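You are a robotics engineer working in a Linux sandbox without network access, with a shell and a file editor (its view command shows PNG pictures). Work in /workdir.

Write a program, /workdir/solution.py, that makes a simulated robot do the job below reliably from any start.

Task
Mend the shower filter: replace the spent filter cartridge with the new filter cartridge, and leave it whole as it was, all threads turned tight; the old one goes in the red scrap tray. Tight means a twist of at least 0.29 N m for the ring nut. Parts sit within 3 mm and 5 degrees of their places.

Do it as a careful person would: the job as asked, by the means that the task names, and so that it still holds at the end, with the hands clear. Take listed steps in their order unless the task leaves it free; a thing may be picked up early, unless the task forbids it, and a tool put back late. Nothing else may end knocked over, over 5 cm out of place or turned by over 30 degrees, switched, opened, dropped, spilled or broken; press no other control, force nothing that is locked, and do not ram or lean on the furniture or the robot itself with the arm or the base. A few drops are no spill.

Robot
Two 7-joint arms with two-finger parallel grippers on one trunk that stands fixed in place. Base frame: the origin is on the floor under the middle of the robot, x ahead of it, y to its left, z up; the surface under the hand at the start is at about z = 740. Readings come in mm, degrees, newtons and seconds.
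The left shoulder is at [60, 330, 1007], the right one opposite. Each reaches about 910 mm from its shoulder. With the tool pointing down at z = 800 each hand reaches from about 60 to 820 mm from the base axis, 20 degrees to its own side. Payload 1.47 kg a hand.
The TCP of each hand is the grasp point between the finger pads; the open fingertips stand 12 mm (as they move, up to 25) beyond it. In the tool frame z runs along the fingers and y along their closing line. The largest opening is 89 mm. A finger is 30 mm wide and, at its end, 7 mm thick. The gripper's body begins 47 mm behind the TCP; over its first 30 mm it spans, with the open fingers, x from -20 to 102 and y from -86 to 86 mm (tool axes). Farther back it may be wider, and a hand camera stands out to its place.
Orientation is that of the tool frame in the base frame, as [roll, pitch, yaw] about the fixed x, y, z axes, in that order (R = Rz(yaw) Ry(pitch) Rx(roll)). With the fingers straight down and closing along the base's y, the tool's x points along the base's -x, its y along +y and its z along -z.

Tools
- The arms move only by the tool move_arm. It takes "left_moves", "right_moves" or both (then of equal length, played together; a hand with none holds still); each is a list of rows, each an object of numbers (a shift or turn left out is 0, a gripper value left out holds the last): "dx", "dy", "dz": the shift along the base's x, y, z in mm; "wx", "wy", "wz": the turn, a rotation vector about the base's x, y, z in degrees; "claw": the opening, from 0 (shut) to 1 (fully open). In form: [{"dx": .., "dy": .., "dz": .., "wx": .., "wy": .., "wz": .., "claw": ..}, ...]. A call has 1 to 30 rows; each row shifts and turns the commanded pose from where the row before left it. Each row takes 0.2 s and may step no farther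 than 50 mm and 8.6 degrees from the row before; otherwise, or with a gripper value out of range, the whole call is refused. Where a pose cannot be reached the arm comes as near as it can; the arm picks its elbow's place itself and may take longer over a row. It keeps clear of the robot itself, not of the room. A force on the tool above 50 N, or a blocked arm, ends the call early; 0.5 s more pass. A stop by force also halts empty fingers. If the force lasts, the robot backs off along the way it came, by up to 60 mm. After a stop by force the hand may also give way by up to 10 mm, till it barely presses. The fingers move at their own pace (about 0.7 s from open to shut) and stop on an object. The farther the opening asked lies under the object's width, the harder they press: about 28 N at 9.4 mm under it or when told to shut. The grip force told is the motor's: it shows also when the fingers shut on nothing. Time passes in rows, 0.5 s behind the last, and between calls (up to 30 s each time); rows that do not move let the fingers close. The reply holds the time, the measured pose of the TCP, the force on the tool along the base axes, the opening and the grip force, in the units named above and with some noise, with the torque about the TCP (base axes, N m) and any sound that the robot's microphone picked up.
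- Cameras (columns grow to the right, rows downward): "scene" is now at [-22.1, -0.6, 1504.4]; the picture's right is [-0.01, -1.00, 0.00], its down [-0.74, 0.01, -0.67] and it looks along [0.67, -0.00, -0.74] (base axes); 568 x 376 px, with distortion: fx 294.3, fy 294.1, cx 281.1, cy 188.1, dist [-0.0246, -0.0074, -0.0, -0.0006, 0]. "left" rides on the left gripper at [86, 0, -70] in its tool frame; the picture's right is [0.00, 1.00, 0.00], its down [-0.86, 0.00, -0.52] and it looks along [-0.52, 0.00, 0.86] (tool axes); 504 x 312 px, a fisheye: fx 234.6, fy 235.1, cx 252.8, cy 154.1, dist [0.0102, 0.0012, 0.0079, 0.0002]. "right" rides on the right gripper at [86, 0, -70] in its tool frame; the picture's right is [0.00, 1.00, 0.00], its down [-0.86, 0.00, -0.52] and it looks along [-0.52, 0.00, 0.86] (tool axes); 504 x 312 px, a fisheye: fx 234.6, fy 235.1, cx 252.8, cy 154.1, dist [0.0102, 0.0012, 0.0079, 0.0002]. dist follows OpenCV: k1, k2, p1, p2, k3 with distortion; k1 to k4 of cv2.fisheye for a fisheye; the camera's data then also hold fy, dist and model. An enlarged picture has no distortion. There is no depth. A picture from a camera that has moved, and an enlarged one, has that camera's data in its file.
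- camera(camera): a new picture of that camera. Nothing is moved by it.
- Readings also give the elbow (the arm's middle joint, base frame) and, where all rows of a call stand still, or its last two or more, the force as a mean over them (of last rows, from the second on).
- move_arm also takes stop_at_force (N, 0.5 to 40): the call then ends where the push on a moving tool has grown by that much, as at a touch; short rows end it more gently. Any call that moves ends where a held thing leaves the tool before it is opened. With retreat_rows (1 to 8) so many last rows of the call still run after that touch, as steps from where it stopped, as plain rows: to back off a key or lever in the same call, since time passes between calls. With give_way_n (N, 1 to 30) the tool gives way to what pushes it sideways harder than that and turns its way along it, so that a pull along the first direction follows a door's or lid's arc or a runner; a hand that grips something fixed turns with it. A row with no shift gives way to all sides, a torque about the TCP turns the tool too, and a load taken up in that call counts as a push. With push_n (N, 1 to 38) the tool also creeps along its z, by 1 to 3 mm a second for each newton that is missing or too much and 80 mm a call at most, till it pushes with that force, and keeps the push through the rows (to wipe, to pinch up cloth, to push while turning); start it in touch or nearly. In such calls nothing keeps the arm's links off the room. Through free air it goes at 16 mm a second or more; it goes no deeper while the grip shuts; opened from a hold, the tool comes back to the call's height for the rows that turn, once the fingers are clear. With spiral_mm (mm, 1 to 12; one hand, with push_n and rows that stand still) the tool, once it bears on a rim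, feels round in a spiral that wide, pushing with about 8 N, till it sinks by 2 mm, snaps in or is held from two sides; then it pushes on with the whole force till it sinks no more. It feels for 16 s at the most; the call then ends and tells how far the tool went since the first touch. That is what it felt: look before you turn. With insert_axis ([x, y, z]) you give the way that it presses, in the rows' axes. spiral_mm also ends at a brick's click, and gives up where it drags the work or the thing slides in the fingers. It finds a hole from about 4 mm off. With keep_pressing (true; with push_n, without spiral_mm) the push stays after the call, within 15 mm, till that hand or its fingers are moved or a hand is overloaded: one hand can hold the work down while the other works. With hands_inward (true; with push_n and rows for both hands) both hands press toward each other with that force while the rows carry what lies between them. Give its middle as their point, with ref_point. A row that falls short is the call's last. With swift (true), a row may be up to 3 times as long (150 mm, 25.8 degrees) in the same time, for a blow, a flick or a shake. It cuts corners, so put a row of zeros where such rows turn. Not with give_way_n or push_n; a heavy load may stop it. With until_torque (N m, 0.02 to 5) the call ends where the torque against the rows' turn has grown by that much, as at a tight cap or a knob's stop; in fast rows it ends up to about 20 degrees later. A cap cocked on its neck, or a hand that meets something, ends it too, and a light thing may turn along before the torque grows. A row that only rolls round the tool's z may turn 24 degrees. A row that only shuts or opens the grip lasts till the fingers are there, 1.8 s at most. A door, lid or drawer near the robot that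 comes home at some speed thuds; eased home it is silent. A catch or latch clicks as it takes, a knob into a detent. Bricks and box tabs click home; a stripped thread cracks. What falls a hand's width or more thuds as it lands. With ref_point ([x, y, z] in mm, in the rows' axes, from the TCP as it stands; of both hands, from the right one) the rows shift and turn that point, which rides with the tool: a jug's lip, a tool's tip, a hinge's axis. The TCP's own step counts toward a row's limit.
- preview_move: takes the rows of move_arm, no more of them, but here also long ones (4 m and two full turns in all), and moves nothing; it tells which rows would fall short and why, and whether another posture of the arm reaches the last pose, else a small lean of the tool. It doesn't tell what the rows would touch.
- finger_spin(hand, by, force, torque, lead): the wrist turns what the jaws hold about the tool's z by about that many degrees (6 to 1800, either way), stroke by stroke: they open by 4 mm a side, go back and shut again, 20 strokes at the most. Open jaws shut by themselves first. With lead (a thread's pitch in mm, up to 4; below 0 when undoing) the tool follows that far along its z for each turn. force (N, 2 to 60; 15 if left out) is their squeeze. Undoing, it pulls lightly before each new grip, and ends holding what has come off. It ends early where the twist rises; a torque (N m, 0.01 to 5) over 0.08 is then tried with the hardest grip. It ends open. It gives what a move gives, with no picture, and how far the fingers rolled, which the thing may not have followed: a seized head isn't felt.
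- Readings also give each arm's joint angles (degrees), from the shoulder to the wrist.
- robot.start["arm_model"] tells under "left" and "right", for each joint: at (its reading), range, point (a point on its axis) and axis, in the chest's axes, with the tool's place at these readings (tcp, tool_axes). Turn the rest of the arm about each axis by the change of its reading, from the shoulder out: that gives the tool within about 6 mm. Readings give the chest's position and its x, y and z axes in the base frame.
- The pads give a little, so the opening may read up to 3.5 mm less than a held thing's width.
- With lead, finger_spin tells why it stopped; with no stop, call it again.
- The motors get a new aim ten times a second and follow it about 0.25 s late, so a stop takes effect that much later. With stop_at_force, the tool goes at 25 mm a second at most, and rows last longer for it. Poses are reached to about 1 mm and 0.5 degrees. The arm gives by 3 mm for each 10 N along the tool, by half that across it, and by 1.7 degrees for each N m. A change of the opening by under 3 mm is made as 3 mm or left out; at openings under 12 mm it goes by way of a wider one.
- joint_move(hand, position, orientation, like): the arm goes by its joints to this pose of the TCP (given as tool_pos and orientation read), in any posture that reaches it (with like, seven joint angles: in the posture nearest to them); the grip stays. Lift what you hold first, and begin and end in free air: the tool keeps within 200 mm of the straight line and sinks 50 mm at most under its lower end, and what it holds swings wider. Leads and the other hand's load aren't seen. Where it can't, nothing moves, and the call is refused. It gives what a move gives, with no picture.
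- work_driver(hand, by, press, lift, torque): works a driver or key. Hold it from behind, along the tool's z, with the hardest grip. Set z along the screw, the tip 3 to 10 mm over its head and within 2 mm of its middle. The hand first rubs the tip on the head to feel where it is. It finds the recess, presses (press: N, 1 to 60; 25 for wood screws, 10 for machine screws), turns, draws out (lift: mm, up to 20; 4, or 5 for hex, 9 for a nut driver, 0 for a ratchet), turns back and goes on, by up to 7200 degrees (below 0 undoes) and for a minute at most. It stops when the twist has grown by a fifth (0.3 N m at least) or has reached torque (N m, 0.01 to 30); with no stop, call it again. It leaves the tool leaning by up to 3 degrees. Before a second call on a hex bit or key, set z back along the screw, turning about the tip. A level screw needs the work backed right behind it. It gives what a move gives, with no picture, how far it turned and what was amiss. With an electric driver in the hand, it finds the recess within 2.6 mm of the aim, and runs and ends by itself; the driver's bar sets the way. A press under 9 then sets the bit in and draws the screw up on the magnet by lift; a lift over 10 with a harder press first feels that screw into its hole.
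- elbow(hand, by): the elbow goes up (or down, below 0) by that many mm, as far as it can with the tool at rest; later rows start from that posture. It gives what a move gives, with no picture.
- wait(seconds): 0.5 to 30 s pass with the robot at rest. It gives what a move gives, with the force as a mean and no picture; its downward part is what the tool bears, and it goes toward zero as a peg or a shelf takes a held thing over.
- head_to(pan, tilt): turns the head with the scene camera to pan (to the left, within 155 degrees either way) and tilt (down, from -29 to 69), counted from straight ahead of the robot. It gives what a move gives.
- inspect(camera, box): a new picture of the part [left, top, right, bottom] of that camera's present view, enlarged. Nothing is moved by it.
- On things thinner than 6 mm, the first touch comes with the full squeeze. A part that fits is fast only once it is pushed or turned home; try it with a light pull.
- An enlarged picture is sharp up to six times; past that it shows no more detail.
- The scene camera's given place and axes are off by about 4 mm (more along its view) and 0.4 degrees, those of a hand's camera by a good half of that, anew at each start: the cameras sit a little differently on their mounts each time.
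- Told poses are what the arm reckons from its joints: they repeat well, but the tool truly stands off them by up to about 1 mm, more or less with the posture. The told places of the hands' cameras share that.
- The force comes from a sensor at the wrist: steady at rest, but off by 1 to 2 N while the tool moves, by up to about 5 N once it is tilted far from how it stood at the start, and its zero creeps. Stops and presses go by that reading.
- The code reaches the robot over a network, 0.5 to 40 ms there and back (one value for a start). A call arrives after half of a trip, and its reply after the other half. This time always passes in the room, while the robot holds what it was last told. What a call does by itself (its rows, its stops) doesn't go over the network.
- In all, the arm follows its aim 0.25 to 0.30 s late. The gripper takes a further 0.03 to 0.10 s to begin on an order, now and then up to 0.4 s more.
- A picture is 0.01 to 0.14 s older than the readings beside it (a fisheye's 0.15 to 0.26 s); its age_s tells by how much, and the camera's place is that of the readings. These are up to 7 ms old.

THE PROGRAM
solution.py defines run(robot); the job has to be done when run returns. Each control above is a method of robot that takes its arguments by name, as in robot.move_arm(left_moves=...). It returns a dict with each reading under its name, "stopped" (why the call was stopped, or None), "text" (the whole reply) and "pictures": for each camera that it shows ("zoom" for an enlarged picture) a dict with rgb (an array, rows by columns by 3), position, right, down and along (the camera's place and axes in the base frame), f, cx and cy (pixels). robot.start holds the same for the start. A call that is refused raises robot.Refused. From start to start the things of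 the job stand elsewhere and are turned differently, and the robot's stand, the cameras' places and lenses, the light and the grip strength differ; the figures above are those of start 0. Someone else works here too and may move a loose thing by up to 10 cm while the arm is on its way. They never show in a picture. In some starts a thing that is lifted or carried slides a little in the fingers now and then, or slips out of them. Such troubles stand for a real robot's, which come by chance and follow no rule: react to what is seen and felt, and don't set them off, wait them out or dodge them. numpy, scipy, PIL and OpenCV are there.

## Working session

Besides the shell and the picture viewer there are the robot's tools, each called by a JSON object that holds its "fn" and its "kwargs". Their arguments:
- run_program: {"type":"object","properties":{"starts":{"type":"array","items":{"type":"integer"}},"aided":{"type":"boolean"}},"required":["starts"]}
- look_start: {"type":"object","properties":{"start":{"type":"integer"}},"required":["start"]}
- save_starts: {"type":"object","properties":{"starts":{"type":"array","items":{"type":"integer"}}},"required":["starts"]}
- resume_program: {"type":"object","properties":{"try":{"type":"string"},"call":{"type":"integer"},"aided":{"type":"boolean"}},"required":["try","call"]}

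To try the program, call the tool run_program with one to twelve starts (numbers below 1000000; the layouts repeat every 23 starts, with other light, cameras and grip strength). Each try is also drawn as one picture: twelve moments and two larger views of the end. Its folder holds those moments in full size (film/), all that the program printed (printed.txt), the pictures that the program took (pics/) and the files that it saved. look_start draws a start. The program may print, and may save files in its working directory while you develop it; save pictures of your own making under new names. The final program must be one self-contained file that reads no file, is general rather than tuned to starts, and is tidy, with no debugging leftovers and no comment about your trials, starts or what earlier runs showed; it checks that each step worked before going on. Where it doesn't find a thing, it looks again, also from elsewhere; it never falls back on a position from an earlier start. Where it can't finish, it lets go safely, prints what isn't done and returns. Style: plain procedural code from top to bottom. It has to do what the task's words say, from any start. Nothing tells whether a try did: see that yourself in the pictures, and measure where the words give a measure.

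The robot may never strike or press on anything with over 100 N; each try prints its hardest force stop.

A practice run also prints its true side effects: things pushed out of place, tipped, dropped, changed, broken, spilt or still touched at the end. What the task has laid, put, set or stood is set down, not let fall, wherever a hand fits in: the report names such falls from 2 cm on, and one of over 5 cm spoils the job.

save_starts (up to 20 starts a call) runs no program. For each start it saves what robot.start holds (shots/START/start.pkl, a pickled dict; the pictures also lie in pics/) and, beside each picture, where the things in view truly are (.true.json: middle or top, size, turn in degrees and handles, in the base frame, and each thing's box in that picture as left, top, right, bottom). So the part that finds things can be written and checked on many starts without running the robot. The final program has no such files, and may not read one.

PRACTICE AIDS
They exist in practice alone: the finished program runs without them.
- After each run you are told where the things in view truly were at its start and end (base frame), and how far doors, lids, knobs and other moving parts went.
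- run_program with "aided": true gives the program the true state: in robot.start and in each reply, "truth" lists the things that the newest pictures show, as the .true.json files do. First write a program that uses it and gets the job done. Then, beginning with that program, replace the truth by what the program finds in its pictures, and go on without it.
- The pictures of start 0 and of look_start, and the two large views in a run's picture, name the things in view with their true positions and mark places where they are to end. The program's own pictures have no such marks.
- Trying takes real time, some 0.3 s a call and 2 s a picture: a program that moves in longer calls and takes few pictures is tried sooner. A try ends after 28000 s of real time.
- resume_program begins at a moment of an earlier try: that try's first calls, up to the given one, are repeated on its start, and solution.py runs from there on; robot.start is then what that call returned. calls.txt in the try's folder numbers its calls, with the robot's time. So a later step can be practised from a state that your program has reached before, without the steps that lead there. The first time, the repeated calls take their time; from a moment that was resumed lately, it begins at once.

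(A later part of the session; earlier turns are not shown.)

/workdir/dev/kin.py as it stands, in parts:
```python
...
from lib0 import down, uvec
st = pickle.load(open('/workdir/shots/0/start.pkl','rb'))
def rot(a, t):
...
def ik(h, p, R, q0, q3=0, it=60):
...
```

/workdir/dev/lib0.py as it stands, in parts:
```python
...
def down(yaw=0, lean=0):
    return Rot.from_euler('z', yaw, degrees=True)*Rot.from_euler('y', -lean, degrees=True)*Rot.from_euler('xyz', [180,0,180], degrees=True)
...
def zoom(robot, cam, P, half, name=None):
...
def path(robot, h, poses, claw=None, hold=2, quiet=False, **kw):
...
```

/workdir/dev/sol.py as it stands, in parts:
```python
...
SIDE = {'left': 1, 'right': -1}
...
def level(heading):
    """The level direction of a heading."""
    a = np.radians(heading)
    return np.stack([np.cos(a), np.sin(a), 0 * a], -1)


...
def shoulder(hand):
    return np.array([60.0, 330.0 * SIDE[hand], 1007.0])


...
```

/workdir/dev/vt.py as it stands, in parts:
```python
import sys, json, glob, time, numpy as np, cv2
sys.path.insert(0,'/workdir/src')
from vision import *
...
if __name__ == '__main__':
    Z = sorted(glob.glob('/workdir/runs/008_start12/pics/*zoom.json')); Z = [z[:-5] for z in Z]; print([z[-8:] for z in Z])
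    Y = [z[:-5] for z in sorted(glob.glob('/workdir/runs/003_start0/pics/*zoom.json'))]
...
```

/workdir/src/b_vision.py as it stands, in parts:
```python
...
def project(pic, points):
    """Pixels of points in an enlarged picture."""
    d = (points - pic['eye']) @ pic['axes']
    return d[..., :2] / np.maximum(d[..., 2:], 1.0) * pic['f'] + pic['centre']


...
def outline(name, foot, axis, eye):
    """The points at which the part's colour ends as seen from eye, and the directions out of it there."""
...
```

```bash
    heights = (needed - 22 * np.maximum(steps - 1, 0)).max(1)
    if job['held']:
        poses[:, 2] = heights
    else:
        poses[:, 2] = np.maximum(poses[:, 2], heights)
    if poses[0, 2] > start[2] + 3:
        follow(job, hand, poses[:1], mm=20)
    follow(job, hand, [*poses[1:], np.r_[goal[:2], max(goal[2], needed[-1]), goal[3:]]], mm=30 if job['held'] else 45)


def rest_pose(hand, twist):
    place = np.array([300.0, 470.0 * SIDE[hand], 1060.0])
    return np.r_[place, twisted(hand, place, twist), 0]


def park(job, hand):
    pose = read_pose(job, hand)
    if np.linalg.norm(pose[:3] - rest_pose(hand, 0)[:3]) > 10:
        twist = twist_of(hand, pose)
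        travel(job, hand, rest_pose(hand, np.clip(twist, 40, 320)))


def approach(job, hand, goal):
    """Brings the empty hand over the goal with the other one out of the way. Wide turns are made at the rest."""
    park(job, 'left' if hand == 'right' else 'right')
    now = read_pose(job, hand)
    twists = twist_of(hand, now), twist_of(hand, goal)
    if abs(twists[0] - twists[1]) > 90 or now[4] * goal[4] < -100:
        park(job, hand)
        travel(job, hand, rest_pose(hand, twists[1]))
    travel(job, hand, goal)


# ---------------------------------------------------------------- choosing grips

def strain(job, hand, pose, points, things):
    """How awkward a pose is for the arm and how close it comes to things; infinite where it will not do."""
    twist = twist_of(hand, pose)
    outward = abs(wrap(twist if pose[4] > 0 else twist - 180))
    spare = min(spare_reach(hand, pose), spare_reach(hand, raised(pose, 120)))
    if spare < 12 or abs(pose[4]) > 58 or not 14 < twist < 346 or (outward < 14 and abs(pose[4]) > 5):
        return np.inf
    points = points @ tool_axes(pose).T + pose[:3]
    gaps = np.maximum(side_gaps(points, things), points[:, 2:] - things[:, 3]).min(0)
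    if gaps.min() < 2.5 or points[:, 2].min() < job['filter'][2] + 1:
        return np.inf
    return (np.sum(ramp(gaps, 22, 0) ** 2) * 25 + 25 * ramp(spare, 70, 0) + 8 * ramp(outward, 35, 10)
            + abs(wrap(twist - 45)) / 15 + job['dice'].uniform(0, 6 * job['setbacks']))


def open_width(name):
    return 2 * PARTS[name]['radius'] + 17


def grip_pose(name, part, heading, lean, hold):
    """The pose at which the pads close on the part's axis, with their corners over its underside."""
    pose = np.r_[part['foot'] + part['axis'] * hold, heading, lean]
    axes = tool_axes(pose)
    underside = body_of(name, part['foot'], part['axis'])[:, 2].min()
    pose[2] = max(pose[2], underside + 2.8 + 10 * abs(axes[2, 2]) + 15 * abs(axes[2, 0]))
    pose[:3] -= axes[:, 2] * (finger_tip(2 * PARTS[name]['radius']) - 10)
    return pose


def in_tool(name, foot, axis, place, axes):
    return dict(PARTS[name], name=name, foot=(foot - place) @ axes, axis=axis @ axes)


def jaw_points(name):
    return np.vstack([hand_points(open_width(name)), hand_points(2 * PARTS[name]['radius'])])


def grips(job, hand, name):
    """The ways for this hand to take the part, as (cost, pose, hold), best first."""
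    part, things, points = job['parts'][name], obstacles(job, name), jaw_points(name)
    standing = abs(part['axis'][2]) > 0.985
    if standing:
        headings = twisted(hand, part['foot'], np.r_[20:111:10, 250:341:10])
        leans = (45, 35, 25, 10) if part['axis'][2] > 0 else (45, 40, -45)
    else:
        headings = heading_of(part['axis']) + np.array([0, 180])
        leans = (-50, -45, -38, -25, -12, 0, 12, 25, 38, 45, 50)
    found = []
    for rank, hold in enumerate(PARTS[name]['holds']):
        for lean in leans:
            for heading in headings:
                pose = grip_pose(name, part, heading, lean, hold)
                cost = strain(job, hand, pose, points, things) + 12 * rank + standing * abs(abs(lean) - 37) / 2
                if np.isfinite(cost):
                    found.append((cost, pose, hold))
    return sorted(found, key=lambda option: option[0])


def lay_pose(held, place, heading, pitch):
    """The pose at which the held part rests on place, with its axis pitched that far from upright along the heading."""
    lean = wrap(np.degrees(np.arctan2(-held['axis'][0], -held['axis'][2])) - pitch)
    pose = np.r_[place, heading, lean]
    body = body_of(held['name'], held['foot'], held['axis']) @ tool_axes(pose).T
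    pose[:3] -= [*body[:, :2].mean(0), body[:, 2].min()]
    return pose


def lay_options(job, hand, held, start, places, pitches):
    """The ways to set the held part down from the pose start, as (cost, pose, place, pitch), best first."""
    things, points = obstacles(job, held['name']), jaw_points(held['name'])
    found = []
    for place, extra in places:
        for pitch in pitches:
            twists = np.arange(20, 111, 10) if pitch == 0 or len(places) == 1 else np.array([80, 90, 100])
            for twist in twists if twist_of(hand, start) < 180 else 360 - twists:
                pose = lay_pose(held, place, twisted(hand, place, twist), pitch)
                cost = strain(job, hand, pose, points, things) + extra + np.linalg.norm(pose[:2] - start[:2]) / 15
                if np.isfinite(cost):
                    found.append((cost + abs(twist_of(hand, pose) - twist_of(hand, start)) / 20, pose, place, pitch))
    return sorted(found, key=lambda option: option[0])


def plan_move(job, name, places, pitches):
    """The best hand, grip pose and hold for bringing the part to one of the places; None if there is none."""
    part, best, lowest = job['parts'][name], None, np.inf
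    for hand in SIDE:
        tried = set()
        for cost, pose, hold in grips(job, hand, name):
            kind = pose[4], hold, twist_of(hand, pose) < 180
            cost += 10 * (hand != job['main'])
            if kind not in tried and cost < lowest:
                tried.add(kind)
                held = in_tool(name, part['foot'], part['axis'], pose[:3], tool_axes(pose))
                lays = lay_options(job, hand, held, pose, places, pitches)
                if lays and cost + lays[0][0] < lowest:
                    best, lowest = (hand, pose, hold), cost + lays[0][0]
    return best


def free_spots(job, name):
    """A few places on the table with room around them and in reach of both hands, as (place, cost)."""
    spots = np.array([(x, y, job['filter'][2]) for x in range(430, 660, 20) for y in range(-300, 301, 20)], float)
    room = side_gaps(spots, obstacles(job, name)).min(1)
    from_filter = np.linalg.norm(spots - job['filter'], axis=1)
    from_arms = np.max([np.linalg.norm((spots - shoulder(hand))[:, :2], axis=1) for hand in SIDE], 0)
    costs = 60 * ramp(room, 120, 50) + from_filter / 20 + 30 * ramp(from_arms, 680, 800)
    costs[(room < 55) | (from_filter < 175)] = np.inf
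    chosen = []
    while len(chosen) < 6 and np.isfinite(costs.min()):
        chosen.append((spots[costs.argmin()], costs.min()))
        costs[np.linalg.norm(spots - chosen[-1][0], axis=1) < 60] = np.inf
    return chosen

E
cat > src/d_look.py <<'E'

# ---------------------------------------------------------------- looking

def camera_mounts(job):
    """Each camera's place, axes and lens: the scene camera's in the base frame, the others' in the tool frame."""
    mounts = {}
    for camera, pic in job['reply']['pictures'].items():
        place, axes = (np.zeros(3), np.eye(3)) if camera == 'scene' else read_frame(job, camera)
        mounts[camera] = dict(eye=(pic['position'] - place) @ axes, f=pic['f'], centre=np.array([pic['cx'], pic['cy']]),
                              axes=axes.T @ np.column_stack([pic['right'], pic['down'], pic['along']]),
                              size=np.array(pic['rgb'].shape[1::-1]), error=np.zeros(3))
    return mounts


def zoom(job, camera, point, radius):
    """An enlarged picture of what lies within that radius of the point."""
    mount = job['mounts'][camera]
    place, axes = (np.zeros(3), np.eye(3)) if camera == 'scene' else read_frame(job, camera)
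    d = ((point - place) @ axes - mount['eye']) @ mount['axes']
    angle = np.arctan2(np.hypot(*d[:2]), d[2])
    pixel = mount['centre'] + mount['f'] * unit(d[:2]) * (np.tan(angle) if camera == 'scene' else angle)
    half = np.clip(mount['f'] * radius / np.linalg.norm(d), 30, mount['size'][1] / 2 - 2)
    pixel = np.clip(pixel, half, mount['size'] - half - 1)
    box = np.r_[pixel - half, pixel + half].astype(int).tolist()
    pic = job['robot'].inspect(camera=camera, box=box)['pictures']['zoom']
    return dict(rgb=cv2.GaussianBlur(np.asarray(pic['rgb'], np.float32), (0, 0), 0.8), f=pic['f'],
                centre=np.array([pic['cx'], pic['cy']]), eye=pic['position'] + axes @ mount['error'],
                axes=np.column_stack([pic['right'], pic['down'], pic['along']]))


def measure(job, hand, name, foot, axis, reach=8.0):
    """Measures a part that is about where it is thought to be. Returns its foot and axis, or None if it is not there."""
    size = np.hypot(PARTS[name]['radius'], PARTS[name]['height'] / 2)
    foot, axis, seen = fit(zoom(job, hand, middle_of(name, foot, axis), size + reach + 8), name, foot, axis, reach)
    return (foot, axis) if seen > 0.3 else None


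def scene_pictures(job):
    for hand in SIDE:
        park(job, hand)
    return [zoom(job, 'scene', np.array([600.0, y, TABLE_GUESS]), 260) for y in (-340, 0, 340)]


def find_filter(job):
    """Finds the filter by its green, brown and blue one above the other."""
    pics = scene_pictures(job)
    match = np.prod([cv2.GaussianBlur(top_view(pics, name, TABLE_GUESS + height), (0, 0), 4)
                     for name, height in (('strainer', 125), ('old', 95), ('nut', 45))], 0)
    if match.max() < 0.005:
        raise RuntimeError('the filter was not found')
    place_filter(job, np.r_[GRID.reshape(-1, 2)[match.argmax()], TABLE_GUESS])


def place_filter(job, place):
    job['filter'] = place
    for name in ('old', 'strainer', 'dome', 'nut'):
        job['parts'][name] = dict(at='filter', foot=seat_of(job, name), axis=UP)


def seat_of(job, name):
    return job['filter'] + UP * PARTS[name]['seat']


def measure_filter(job):
    """Measures the strainer from several sides. That gives the filter's place and each hand camera's error."""
    rough, equations, values = job['filter'], [], []
    for hand in sorted(SIDE, key=lambda hand: SIDE[hand] * rough[1]):
        for twist, lean in ((20, 45), (45, 15), (80, 35), (45, 35)):
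            pose = np.r_[job['filter'] + UP * 190, twisted(hand, job['filter'], twist), lean]
            if spare_reach(hand, pose) > 12:
                approach(job, hand, pose)
                found = measure(job, hand, 'strainer', seat_of(job, 'strainer'), UP, 8 if values else 16)
                if found:
                    turned = -read_frame(job, hand)[1]
                    equations.append(np.hstack([np.eye(3), turned * (hand == 'left'), turned * (hand == 'right')]))
                    values.append(found[0] - UP * PARTS['strainer']['seat'])
                    place_filter(job, values[-1])
    if len(values) < 3:
        raise RuntimeError('the filter could not be measured')
    small_errors = 0.12 * np.eye(9)[3:]
    solution = np.linalg.lstsq(np.vstack([*equations, small_errors]), np.r_[np.ravel(values), np.zeros(6)], rcond=None)[0]
    place_filter(job, solution[:3])
    job['mounts']['left']['error'], job['mounts']['right']['error'] = solution[3:6], solution[6:]


def find_tray(job, pics):
    """Finds the middle of the red tray. What hides a part of it does not count against it."""
    height = job['filter'][2] + 16
    disc = cv2.getStructuringElement(cv2.MORPH_ELLIPSE, (45, 45)).astype(np.float32)
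    match = cv2.filter2D(top_view(pics, 'tray', height) - top_view(pics, 'table', height), -1, disc / disc.sum())
    if match.max() < 0.3:
        raise RuntimeError('the scrap tray was not found')
    job['tray'] = np.r_[GRID.reshape(-1, 2)[match.argmax()], job['filter'][2] + 4]


def survey(job):
    pics = scene_pictures(job)
    find_tray(job, pics)


def look_at(job, hand, name):
    part = job['parts'][name]
    found = measure(job, hand, name, part['foot'], part['axis'])
    if not found:
        part['at'] = 'lost'
        raise RuntimeError(f"the {PARTS[name]['label']} is not where it was")
    note_part(job, name, *found)


def note_part(job, name, foot, axis):
    """Notes a part's pose, and whether that is on the filter, in the tray or on the table."""
    middle, at = middle_of(name, foot, axis), 'table'
    if np.linalg.norm((middle - job['filter'])[:2]) < 22 and middle[2] > job['filter'][2] + 40:
        at = 'filter'
    elif np.linalg.norm((middle - job['tray'])[:2]) < 50:
        at = 'tray'
    job['parts'][name] = dict(at=at, foot=foot, axis=axis)

E
cat > src/e_task.py <<'E'

# ---------------------------------------------------------------- taking and setting down

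def pick_up(job, name, hand, pose, hold):
    """Grips the part and lifts it clear. Returns False, with nothing done, if it is found elsewhere than planned."""
    planned = job['parts'][name]
    approach(job, hand, pose)
    set_jaws(job, hand, open_width(name))
    for height in (0, 0):
        look_at(job, hand, name)
        part = job['parts'][name]
        if np.linalg.norm(part['foot'] - planned['foot']) > 7 or part['axis'] @ planned['axis'] < 0.985:
            return False
        heading = pose[3]
        if abs(planned['axis'][2]) < 0.9:
            heading += wrap(heading_of(part['axis']) - heading_of(planned['axis']))
        goal = grip_pose(name, part, heading, pose[4], hold)
        over = np.r_[goal[:2], read_pose(job, hand)[2], goal[3:]]
        if not follow(job, hand, [over, goal], mm=5, stop_at_force=7):
            raise RuntimeError(f"the fingers met something on their way to the {PARTS[name]['label']}")
    set_jaws(job, hand, 2 * PARTS[name]['radius'] - 14)
    if abs(read_width(job, hand) - 2 * PARTS[name]['radius'] + 0.5) > 4:
        set_jaws(job, hand, open_width(name))
        raise RuntimeError(f"the {PARTS[name]['label']} is not between the fingers")
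    job['held'] = dict(in_tool(name, part['foot'], part['axis'], *read_frame(job, hand)), hand=hand)
    job['held']['foot'][1] = job['held']['axis'][1] = 0
    part['at'] = 'lost'
    if not lift_clear(job, hand):
        follow(job, hand, [goal], mm=3, stop_at_force=10)
        let_go(job, hand)
        job['thread'] = 'engaged' if name == 'nut' else job['thread']
        raise RuntimeError(f"the {PARTS[name]['label']} did not come off")
    return True


def lift_clear(job, hand):
    pose = read_pose(job, hand)
    pose[2] = safe_height(job, pose, carried_points(job, hand), obstacles(job, job['held']['name']))
    return follow(job, hand, [pose], mm=5, stop_at_force=12)


def held_pose(job):
    place, axes = read_frame(job, job['held']['hand'])
    return place + axes @ job['held']['foot'], axes @ job['held']['axis']


def check_hold(job, hand):
    """Measures how the part sits in the fingers, as it may have slid."""
    found = measure(job, hand, job['held']['name'], *held_pose(job))
    if found:
        job['held'].update(in_tool(job['held']['name'], *found, *read_frame(job, hand)))
        job['held']['axis'] = unit(job['held']['axis'] * [1, 0, 1])


def let_go(job, hand):
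    """Opens the fingers, rises and looks how the part was left."""
    name, (foot, axis) = job['held']['name'], held_pose(job)
    job['held'] = None
    set_jaws(job, hand, open_width(name))
    note_part(job, name, foot, axis)
    pose = read_pose(job, hand)
    pose[2] = max(pose[2] + 40, safe_height(job, pose, carried_points(job, hand), obstacles(job)))
    follow(job, hand, [pose], mm=15)
    look_at(job, hand, name)


def lower(job, hand, pose):
    """Lowers the held part by touch. Returns whether it went as deep as the pose, within a little."""
    for force in (3.5, 9):
        follow(job, hand, [raised(pose, -2.5)], mm=2, stop_at_force=force)
        if read_pose(job, hand)[2] < pose[2] + 2:
            return True
    return False


def set_down(job, places, pitches):
    """Carries the held part to the best of the places and sets it down there."""
    hand, held = job['held']['hand'], job['held']
    check_hold(job, hand)
    options = lay_options(job, hand, held, read_pose(job, hand), places, pitches)
    if not options:
        raise RuntimeError(f"the {held['label']} cannot be set down as it is held")
    _, pose, place, pitch = options[0]
    for aside in ((0, 0), (0, 0), (1.5, 0), (-1.5, 0), (0, 1.5), (0, -1.5)):
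        travel(job, hand, pose)
        check_hold(job, hand)
        pose = lay_pose(held, place + [*aside, 0], pose[3], pitch)
        for _ in range(2):
            follow(job, hand, [np.r_[pose[:2], read_pose(job, hand)[2], pose[3:]]])
        if lower(job, hand, pose):
            return let_go(job, hand)
        lift_clear(job, hand)
    raise RuntimeError(f"the {held['label']} did not go down")


def move_part(job, name, places, pitches):
    """Tries to bring a part to one of the places. Returns False if no hand can."""
    plan = plan_move(job, name, places, pitches)
    if plan and pick_up(job, name, *plan):
        set_down(job, places, pitches)
    return plan is not None


def put_on_table(job, name):
    """Stands a part on a free spot. One that cannot be righted in one go is laid so that it can be next time."""
    spots = free_spots(job, name)
    if not (move_part(job, name, spots, [0]) or move_part(job, name, spots, [90, -90])):
        raise RuntimeError(f"no hand can take the {PARTS[name]['label']}")


# ---------------------------------------------------------------- the ring nut

def nut_pose(job, heading):
    part = dict(foot=np.r_[job['filter'][:2], job['parts']['nut']['foot'][2]], axis=UP)
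    return grip_pose('nut', part, heading, 45, PARTS['nut']['holds'][0])


def plan_swing(job):
    """The hand and the range of headings, counterclockwise, in which it can swing the nut the farthest."""
    things, points = obstacles(job, 'nut'), jaw_points('nut')
    best, score = None, 30
    for hand in SIDE:
        for twists, bonus in ((range(17, 88, 5), 10), (range(343, 272, -5), 0)):
            run_of = []
            for twist in twists:
                pose = nut_pose(job, twisted(hand, job['filter'], twist))
                run_of = run_of + [pose[3]] if np.isfinite(strain(job, hand, pose, points, things)) else []
                value = 5 * len(run_of) + bonus + spare_reach(hand, pose) / 20 if len(run_of) > 7 else 0
                if value > score:
                    best, score = (hand, min(run_of), max(run_of)), value
    return best


def swing(job, hand, start, end, degrees, **stops):
    """Swings the hand about the filter's axis from one heading to another."""
    headings = np.linspace(start, end, int(abs(end - start) / (degrees - 0.3)) + 2)[1:]
    return follow(job, hand, [nut_pose(job, heading) for heading in headings], degrees=degrees, **stops)


def reach_for_nut(job, hand, heading):
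    approach(job, hand, nut_pose(job, heading))
    set_jaws(job, hand, open_width('nut'))
    if not follow(job, hand, [nut_pose(job, heading)], mm=5, stop_at_force=7):
        raise RuntimeError('the fingers met something on their way to the ring nut')


def grip_nut(job, hand):
    follow(job, hand, [nut_pose(job, read_pose(job, hand)[3])])
    set_jaws(job, hand, 44)
    if abs(read_width(job, hand) - 57.5) > 3:
        raise RuntimeError('the ring nut is not between the fingers')


def wind_nut(job, angle):
    """Keeps track of the nut's height on the thread."""
    nut = job['parts']['nut']
    nut['foot'] = np.r_[nut['foot'][:2], max(nut['foot'][2] + PITCH * angle / 360, seat_of(job, 'nut')[2])]


def unscrew(job, hand, first, last):
    """Undoes the nut stroke by stroke, till it follows a light pull."""
    reach_for_nut(job, hand, first)
    job['thread'] = 'engaged'
    for _ in range(int(10 * 360 / (last - first))):
        grip_nut(job, hand)
        swing(job, hand, first, last, 8)
        wind_nut(job, last - first)
        before = read_pose(job, hand)
        play(job, hand, [{'dz': 1.5}, {'dz': 1.5}, {'dz': 0}])
        free = read_pose(job, hand)[2] > before[2] + 2
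        play(job, hand, [{'dz': -1.5}, {'dz': -1.5}, {'claw': open_width('nut') / 89}])
        if free:
            job['thread'] = 'free'
            return
        swing(job, hand, last, first, 8)
    raise RuntimeError('the ring nut did not come free')


def read_twist(job, hand):
    """The torque about the filter's axis, as a mean of several readings."""
    values = []
    for _ in range(6):
        play(job, hand, [{'dz': 0}])
        arm = (read_frame(job, hand)[0] - job['filter']) / 1000
        values.append(job['reply'][hand + '_ft_torque'][2] + np.cross(arm, job['reply'][hand + '_wrist_force'])[2])
    return np.mean(values)


def nip_up(job, hand, start):
    """From an open hand at the heading start, turns the nut on in small steps. Returns whether it got tight."""
    zero = read_twist(job, hand)
    grip_nut(job, hand)
    torque = 0
    for _ in range(20):
        pivot = (job['filter'] - read_frame(job, hand)[0]) * [1, 1, 0]
        play(job, hand, [{'wz': -0.6}] * 2 + [{'dz': 0}], ref_point=pivot.tolist())
        last, torque = torque, read_twist(job, hand) - zero
        if torque > TIGHT and last > TIGHT - 0.15:
            return True
    return False


def screw_on(job, hand, first, last):
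    """Does the nut up stroke by stroke till it resists, and then nips it up."""
    reach_for_nut(job, hand, last)
    job['thread'] = 'engaged'
    for _ in range(int(10 * 360 / (last - first))):
        grip_nut(job, hand)
        resisted = not swing(job, hand, last, first, 3, until_torque=0.22)
        heading = first + wrap(read_pose(job, hand)[3] - first)
        wind_nut(job, heading - last)
        set_jaws(job, hand, open_width('nut'))
        swing(job, hand, heading, last, 8)
        if resisted:
            tight = nip_up(job, hand, last)
            set_jaws(job, hand, open_width('nut'))
            if tight:
                job['thread'] = 'tight'
                return
            swing(job, hand, first + wrap(read_pose(job, hand)[3] - first), last, 8)
    raise RuntimeError('the ring nut did not get tight')


def work_nut(job, action):
    """Unscrews the nut or screws it on, first clearing the way of a new cartridge that stands in it."""
    plan = plan_swing(job)
    if plan is None and job['parts']['new']['at'] == 'table':
        return put_on_table(job, 'new')
    if plan is None:
        raise RuntimeError('there is no room to turn the ring nut')
    job['main'] = hand = plan[0]
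    action(job, *plan)
    follow(job, hand, [raised(read_pose(job, hand), 60)], mm=15)
    look_at(job, hand, 'nut')


# ---------------------------------------------------------------- the job

def is_seated(job, name):
    part = job['parts'][name]
    off = part['foot'] - seat_of(job, name)
    return (part['at'] == 'filter' and np.hypot(*off[:2]) < 2.8 and tilt_of(part['axis']) < 5
            and -3 < off[2] < (11 if name == 'nut' and job['thread'] != 'tight' else 2.8))


def next_step(job):
    """Does the first thing that is not yet as it should be. Returns False when there is none."""
    parts = job['parts']
    built = 0
    while built < len(BUILD_ORDER) and is_seated(job, BUILD_ORDER[built]):
        built += 1
    in_the_way = [name for name in ['old'] + BUILD_ORDER[built:] if parts[name]['at'] == 'filter']
    if 'nut' in in_the_way and job['thread'] != 'free':
        work_nut(job, unscrew)
    elif in_the_way and in_the_way[-1] != 'old':
        put_on_table(job, in_the_way[-1])
    elif parts['old']['at'] != 'tray':
        if not move_part(job, 'old', [(job['tray'], 0)], [0, 90, -90]):
            put_on_table(job, 'old')
    elif built < len(BUILD_ORDER):
        name = BUILD_ORDER[built]
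        if tilt_of(parts[name]['axis']) > 10 or not move_part(job, name, [(seat_of(job, name), 0)], [0]):
            put_on_table(job, name)
    elif job['thread'] != 'tight':
        work_nut(job, screw_on)
    else:
        return False
    return True


def run(robot):
    job = dict(robot=robot, reply=robot.start, held=None, tray=None, clutter=np.zeros((0, 4)), parts={},
               filter=np.array([2000.0, 0.0, TABLE_GUESS]), thread='tight', main='right', setbacks=0,
               dice=np.random.default_rng(0))
    job['mounts'] = camera_mounts(job)
    find_filter(job)
    measure_filter(job)
    survey(job)
    for _ in range(30):
        if not next_step(job):
            break
    for hand in SIDE:
        park(job, hand)
E
cat > dev/wrap.py <<'E'

# ---- practice wrapper
import sys, traceback, pickle, time
np.set_printoptions(precision=1, suppress=True, linewidth=200)
NAMES = dict(old='spent filter cartridge', new='new filter cartridge', strainer='strainer ring', dome='clear filter dome', nut='ring nut')
D = dict(truth={}, recs=[], n=0, last=None, job=None)
def _note(r):
    t = r.get('truth') or []
    t = t['things'] if isinstance(t, dict) else t
    D['last'] = {x['name']: x for x in t}
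    D['truth'].update(D['last'])
def _true(name, guess_axis=UP):
    t = D['last'].get(NAMES[name])
    if not t: return None
    a = UP if t['tilt'] < 1 else np.sin(np.radians(t['tilt']))*level(float(t['yaw']))+UP*np.cos(np.radians(t['tilt']))
    if 1 <= t['tilt'] < 20: a = guess_axis
    return np.array(t['centre'])-a*PARTS[name]['height']/2, a, t
class Spy:
    def __init__(s, robot): s.r = robot; s.start = robot.start; s.Refused = robot.Refused
    def inspect(s, **k):
        r = s.r.inspect(**k); _note(r); D['n'] += 1
        job = D['job']; cam = k['camera']
        D['recs'].append(dict(n=D['n'], camera=cam, truth=D['last'], t=job['reply']['time_s'], error=job['mounts'][cam]['error'].copy(),
            frame=None if cam == 'scene' else read_frame(job, cam), width=None if cam == 'scene' else read_width(job, cam), held=job['held'] and dict(job['held']),
            parts={k: dict(v) for k, v in job['parts'].items()}, filter=job['filter'].copy()))
        return r
    def move_arm(s, **k):
        r = s.r.move_arm(**k); h = 'left' if 'left_moves' in k else 'right'
        extra = [l for l in r['text'].split('\n') if not l.startswith(('left_','right_','time_s','chest','head pan','left joints','right joints','stops so far')) and 'as was asked' not in l]
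        if extra: print('      t=%.0f'%r['time_s'], h, r[h+'_tool_pos'], 'F', r[h+'_wrist_force'], [e[:110] for e in extra])
        q = r[h+'_joint angles']
        if q[5] < 0 or abs(q[6]) > 173 or abs(q[4]) > 170: print('      JOINTS', h, q)
        return r
    def __getattr__(s, k): return getattr(s.r, k)
_mounts = camera_mounts
def camera_mounts(job):
    D['job'] = job
    return _mounts(job)
def _logged(f, show=lambda *a: ''):
    def g(job, *a, **k):
        print('%s t=%.0f' % (f.__name__, job['reply']['time_s']), show(job, *a))
        return f(job, *a, **k)
    return g
pick_up = _logged(pick_up, lambda job, n, h, p, hold: f'{n} {h} {p} twist {twist_of(h,p):.0f} hold {hold}')
lower = _logged(lower, lambda job, h, p: f'{p} twist {twist_of(h,p):.0f} now {read_pose(job,h)} held {job["held"]["foot"]}')
let_go = _logged(let_go, lambda job, h: f'{read_pose(job,h)}')
unscrew = _logged(unscrew, lambda job, h, a, b: f'{h} {a:.0f} {b:.0f}')
screw_on = _logged(screw_on, lambda job, h, a, b: f'{h} {a:.0f} {b:.0f}')
nip_up = _logged(nip_up, lambda job, *a: f"{job['parts']['nut']['foot']}")
_rt = read_twist
def read_twist(job, hand):
    v = _rt(job, hand); print('   twist %.2f at %.1f' % (v, read_pose(job, hand)[3]), job['reply'][hand+'_wrist_force']); return v
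_measure, _fit = measure, fit
def fit(pic, name, foot, axis, *a, **k):
    out = _fit(pic, name, foot, axis, *a, **k); D['seen'] = out[2]; return out
def measure(job, hand, name, foot, axis, *a, **k):
    out = _measure(job, hand, name, foot, axis, *a, **k)
    D['recs'][-1].update(name=name, foot=foot, axis=axis, out=out)
    t = _true(name, axis)
    print('   #%d %s %s seen %.2f' % (D['n'], hand[0], name, D['seen']), 'None' if out is None else '%s tilt %.1f moved %s' % (out[0], tilt_of(out[1]), out[0]-foot),
          '' if t is None else '| true %s tilt %s' % (t[2]['centre'], t[2]['tilt']), '' if t is None or out is None else 'err %s' % (middle_of(name, *out)-t[2]['centre']))
    if USE_TRUTH and name in USE_TRUTH and t is not None:
        if np.linalg.norm(t[0]-foot) < 0.9: return foot, axis
        return t[:2]
    return out
_mf = measure_filter
def measure_filter(job):
    print('rough filter', job['filter']); _mf(job)
    print('filter', job['filter'], 'errors', job['mounts']['left']['error'], job['mounts']['right']['error'])
exec(EXTRA)
_run = run
def run(robot):
    out = sys.stdout; sys.stdout = open('log.txt', 'w'); t0 = time.process_time()
    _note(robot.start)
    try: _run(Spy(robot))
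    except Exception as e: traceback.print_exc(file=sys.stdout); print('EXC', repr(e), file=out)
    print('END t=%.0f cpu=%.0f setbacks=%d' % (D['job']['reply']['time_s'], time.process_time()-t0, D['job']['setbacks']), file=out)
    pickle.dump(D['recs'], open('recs.pkl', 'wb'))
    sys.stdout.close(); sys.stdout = out
E
cat > dev/x_truth.py <<'E'
_survey = survey
def survey(job):
    _survey(job); print('tray', job['tray'])
    t = D['truth'][NAMES['new']]
    job['parts']['new'] = dict(at='table', foot=np.array(t['centre'])-UP*36, axis=UP)
E
cat > dev/build.sh <<'E'
#!/bin/bash
# build.sh final | build.sh dev "truth names" extra.py
cd /workdir
cat src/a_head.py src/b_vision.py src/c_motion.py src/d_look.py src/e_task.py > dev/sol.py
cp dev/sol.py solution.py
if [ "$1" != final ]; then
python3 - "$2" "$3" <<'P'
import sys
extra = open('dev/'+sys.argv[2]).read() if sys.argv[2] else ''
open('solution.py','a').write('\nUSE_TRUTH = %r\nEXTRA = %r\n' % (sys.argv[1].split(), extra) + open('dev/wrap.py').read())
P
fi
python3 -c "import ast;ast.parse(open('solution.py').read())"; wc -l dev/sol.py
E
chmod +x dev/build.sh; mv src/vision.py dev/vision_old.py; dev/build.sh dev "old new dome nut" x_truth.py
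```

```text
899 dev/sol.py
```

{"fn": "run_program", "kwargs": {"starts": [3], "aided": true}}

```text
start 3: the program ran to its end; ended at 603 s after 338 calls; force stops 0; side effects: none; picture: runs/013_start3/film.png
truly, at the start (base frame, mm): new filter cartridge middle [694.0, -258.0, 776.0], turned -10.0 degrees; strainer ring middle [658.0, -100.0, 862.0], turned -90.0 degrees; clear filter dome middle [658.0, -100.0, 832.0], turned -90.0 degrees; ring nut middle [658.0, -100.0, 785.0], turned -90.0 degrees; spent filter cartridge middle [658.0, -100.0, 829.0], turned -90.0 degrees; scrap top [698.0, 160.0, 744.0], turned -90.0 degrees
truly, at the end (base frame, mm): new filter cartridge middle [694.0, -258.0, 776.0], turned -10.0 degrees; strainer ring middle [659.0, -99.0, 862.0], turned -99.0 degrees; clear filter dome middle [659.0, -100.0, 832.0], turned -135.0 degrees; ring nut middle [658.0, -99.0, 793.0], turned -25.0 degrees; spent filter cartridge middle [658.0, -99.0, 829.0], turned -90.0 degrees; scrap top [698.0, 160.0, 744.0], turned -90.0 degrees; shower filter leaflet middle [924.0, -87.0, 873.0], turned -96.0 degrees; red scrap tray middle [698.0, 160.0, 752.0], turned -90.0 degrees
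EXC RuntimeError('the ring nut did not come free')
END t=603 cpu=1 setbacks=0
```

```bash
cd /workdir; cat runs/013_start3/log.txt | cut -c1-220 | head -40; sed -n 20,40p runs/013_start3/calls.txt | cut -c1-200
```

```text
rough filter [639. -96. 740.]
   #4 l strainer seen 0.37 [655.3 -97.2 852.2] tilt 31.4 moved [16.3 -1.2 -2.8] | true [658.0, -100.0, 862.0] tilt 0 err [ 0.8  1.9 -3.8]
   #5 l strainer seen 0.89 [659.1 -98.5 858. ] tilt 1.0 moved [ 3.9 -1.3  5.8] | true [658.0, -100.0, 862.0] tilt 0 err [1.  1.5 3. ]
   #6 l strainer seen 0.62 [656.6 -98.8 863. ] tilt 23.0 moved [-2.5 -0.3  5.1] | true [658.0, -100.0, 862.0] tilt 0 err [1.3 1.6 7.5]
   #7 r strainer seen 0.55 [ 665.6 -101.5  855.3] tilt 21.3 moved [ 9.  -2.7 -7.7] | true [658.0, -100.0, 862.0] tilt 0 err [10.2 -1.2 -0.1]
   #8 r strainer seen 0.85 [ 657.6 -100.1  854.5] tilt 1.0 moved [-8.1  1.4 -0.8] | true [658.0, -100.0, 862.0] tilt 0 err [-0.5 -0.  -0.5]
   #9 r strainer seen 0.95 [657.3 -99.6 854.4] tilt 0.1 moved [-0.3  0.5 -0.1] | true [658.0, -100.0, 862.0] tilt 0 err [-0.7  0.5 -0.6]
   #10 r strainer seen 0.96 [657.5 -99.9 854.4] tilt 0.0 moved [ 0.2 -0.3 -0. ] | true [658.0, -100.0, 862.0] tilt 0 err [-0.5  0.1 -0.6]
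filter [661.7 -93.7 742.8] errors [-4.2  4.6  2.8] [-0.9  7.4 -3.4]
tray [693.  162.  746.8]
unscrew t=60 right -66 4
      JOINTS right [43.3, 37.5, -28.9, 102.4, -119.6, -2.5, -37.6]
      JOINTS right [43.3, 37.5, -29.0, 102.4, -119.6, -2.6, -37.7]
      JOINTS right [41.3, 37.7, -26.0, 101.2, -121.5, -1.5, -36.4]
      JOINTS right [68.4, 57.7, -65.9, 109.3, -68.5, -29.3, -67.1]
      JOINTS right [68.4, 57.6, -65.9, 109.4, -68.4, -29.3, -67.2]
      JOINTS right [68.9, 58.6, -66.4, 109.3, -66.3, -29.8, -68.2]
      JOINTS right [68.8, 57.8, -66.1, 109.7, -67.7, -29.2, -67.5]
      JOINTS right [68.8, 57.8, -66.1, 109.7, -67.8, -29.2, -67.5]
      JOINTS right [69.1, 58.5, -66.0, 109.0, -66.6, -29.1, -67.9]
      JOINTS right [67.1, 54.7, -62.9, 109.9, -68.9, -26.3, -69.7]
      JOINTS right [67.1, 54.6, -62.9, 109.9, -68.9, -26.2, -69.7]
      JOINTS right [68.2, 56.5, -64.2, 109.7, -65.3, -27.9, -71.5]
      JOINTS right [69.7, 59.3, -67.7, 109.0, -69.0, -30.0, -64.7]
      JOINTS right [69.7, 59.2, -67.7, 109.1, -69.1, -30.0, -64.7]
      JOINTS right [69.9, 60.0, -68.1, 108.6, -67.1, -30.6, -65.9]
      JOINTS right [67.5, 55.1, -63.4, 110.0, -68.4, -26.6, -69.7]
      JOINTS right [67.6, 55.1, -63.4, 110.0, -68.4, -26.5, -69.7]
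      JOINTS right [68.3, 56.4, -64.2, 109.6, -65.7, -27.3, -70.7]
      JOINTS right [69.0, 58.0, -66.6, 109.5, -68.4, -29.7, -67.1]
      JOINTS right [68.9, 57.9, -66.5, 109.5, -68.6, -29.6, -67.0]
      JOINTS right [69.4, 59.1, -67.0, 109.1, -66.0, -30.2, -68.2]
      JOINTS right [67.7, 55.1, -63.8, 109.4, -69.9, -26.3, -68.0]
      JOINTS right [67.7, 55.1, -63.8, 109.5, -69.9, -26.3, -68.1]
      JOINTS right [67.9, 56.2, -64.2, 108.9, -67.8, -27.5, -69.3]
      JOINTS right [69.2, 57.8, -66.5, 109.4, -69.0, -28.8, -65.8]
      JOINTS right [69.2, 57.8, -66.5, 109.5, -69.0, -28.9, -65.9]
      JOINTS right [69.7, 59.0, -67.0, 108.9, -66.8, -29.5, -67.3]
      JOINTS right [67.3, 53.8, -62.6, 110.2, -69.5, -25.3, -69.9]
      JOINTS right [67.0, 53.4, -62.3, 110.1, -70.0, -25.0, -69.6]
20 49.5 s move_arm
21 49.6 s inspect
22 51.9 s move_arm
23 51.9 s inspect
24 58.5 s move_arm
25 60.5 s move_arm
26 60.5 s inspect
27 60.5 s inspect
28 60.5 s inspect
29 67.1 s move_arm
30 69.4 s move_arm
31 70.6 s move_arm
32 74.2 s move_arm
33 75.1 s move_arm
34 76.2 s move_arm
35 79.1 s move_arm
36 80.2 s move_arm
37 82.0 s move_arm
38 84.8 s move_arm
39 85.8 s move_arm
40 87.2 s move_arm
```

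```bash
cd /workdir; cat > dev/data.py <<'E'
import sys, json, glob, pickle, time, os, numpy as np, cv2
np.set_printoptions(precision=2, suppress=True, linewidth=200)
src = ''.join(open('/workdir/src/'+f).read() for f in sorted(os.listdir('/workdir/src')) if f.endswith('.py'))
exec(compile(src, 'sol', 'exec'))
NAMES = dict(old='spent filter cartridge', new='new filter cartridge', strainer='strainer ring', dome='clear filter dome', nut='ring nut')
def records(pattern):
    out = []
    for d in sorted(glob.glob('/workdir/runs/'+pattern)):
        if not os.path.exists(d+'/recs.pkl'): continue
        rs = pickle.load(open(d+'/recs.pkl','rb')); zs = sorted(glob.glob(d+'/pics/*zoom.json'), key=lambda f: int(os.path.basename(f).split('_')[0]))
        zs = zs[len(zs)-len(rs):] if len(zs) >= len(rs) else zs
        for r, z in zip(rs, zs):
            r['path'] = z[:-5]; r['run'] = os.path.basename(d); out.append(r)
    return out
def load(r, error=None):
    p = json.load(open(r['path']+'.json')); im = cv2.imread(r['path']+'.png')[:, :, ::-1]
    e = r['error'] if error is None else error
    eye = np.array(p['position']) + (e if r['frame'] is None else r['frame'][1]@e)
    return dict(raw=im, rgb=cv2.GaussianBlur(im.astype(np.float32), (0,0), 0.8), f=p['f'], centre=np.array([p['cx'], p['cy']]), eye=eye,
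                axes=np.column_stack([p['right'], p['down'], p['along']]), flip=r['camera'] != 'scene')
def draw(p, name=None, foot=None, axis=None, size=378, text='', img=None):
    im = p['raw'][:, :, ::-1] if img is None else np.dstack([np.clip(img*255,0,255)]*3)
    k = size/im.shape[1]
    im = cv2.resize((255*(im/255)**.7).astype(np.uint8), (size, int(round(im.shape[0]*k))), interpolation=cv2.INTER_AREA if k < 1 else cv2.INTER_LINEAR)
    if name and foot is not None:
        for a in project(p, outline(name, foot, axis, p['eye'])[0]):
            if abs(a).max() < 5000: cv2.circle(im, (int((a[0]+.5)*k), int((a[1]+.5)*k)), 0 if size < 500 else 1, (0,255,255), -1)
    im = np.ascontiguousarray(im[::-1, ::-1] if p['flip'] else im)
    im = cv2.copyMakeBorder(im, 0, max(0, size-im.shape[0]), 0, 0, cv2.BORDER_CONSTANT)[:size]
    cv2.putText(im, text, (3,14), 0, .45, (0,0,0), 3); cv2.putText(im, text, (3,14), 0, .45, (255,255,255), 1)
    return im
def sheet(ims, cols=4, name='m0.png'):
    ims = list(ims)+[ims[0]*0]*(-len(ims) % cols)
    cv2.imwrite('/workdir/'+name, np.vstack([np.hstack(ims[i:i+cols]) for i in range(0, len(ims), cols)]))
E
cd dev; python3 - <<'E'
from data import *
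R = records('013*')
sheet([draw(load(r), r.get('name'), *(r.get('out') or (None,None)), text=str(r['n'])) for r in R[:8]])
from kin import ik
from lib0 import down
for h,a in (('right',20),('left',-20)):
    p=shoulder(h)+330*level(float(a)); p[2]=1060
    print(ik(h,p,down(a+SIDE[h]*45,0),[20,-10,0,100,0,60,-130]))
E
```

```text
[  20.    -29.11    0.    128.89   -0.     80.22 -135.  ]
[  20.    -29.12    0.    128.88    0.     80.24 -135.  ]
```

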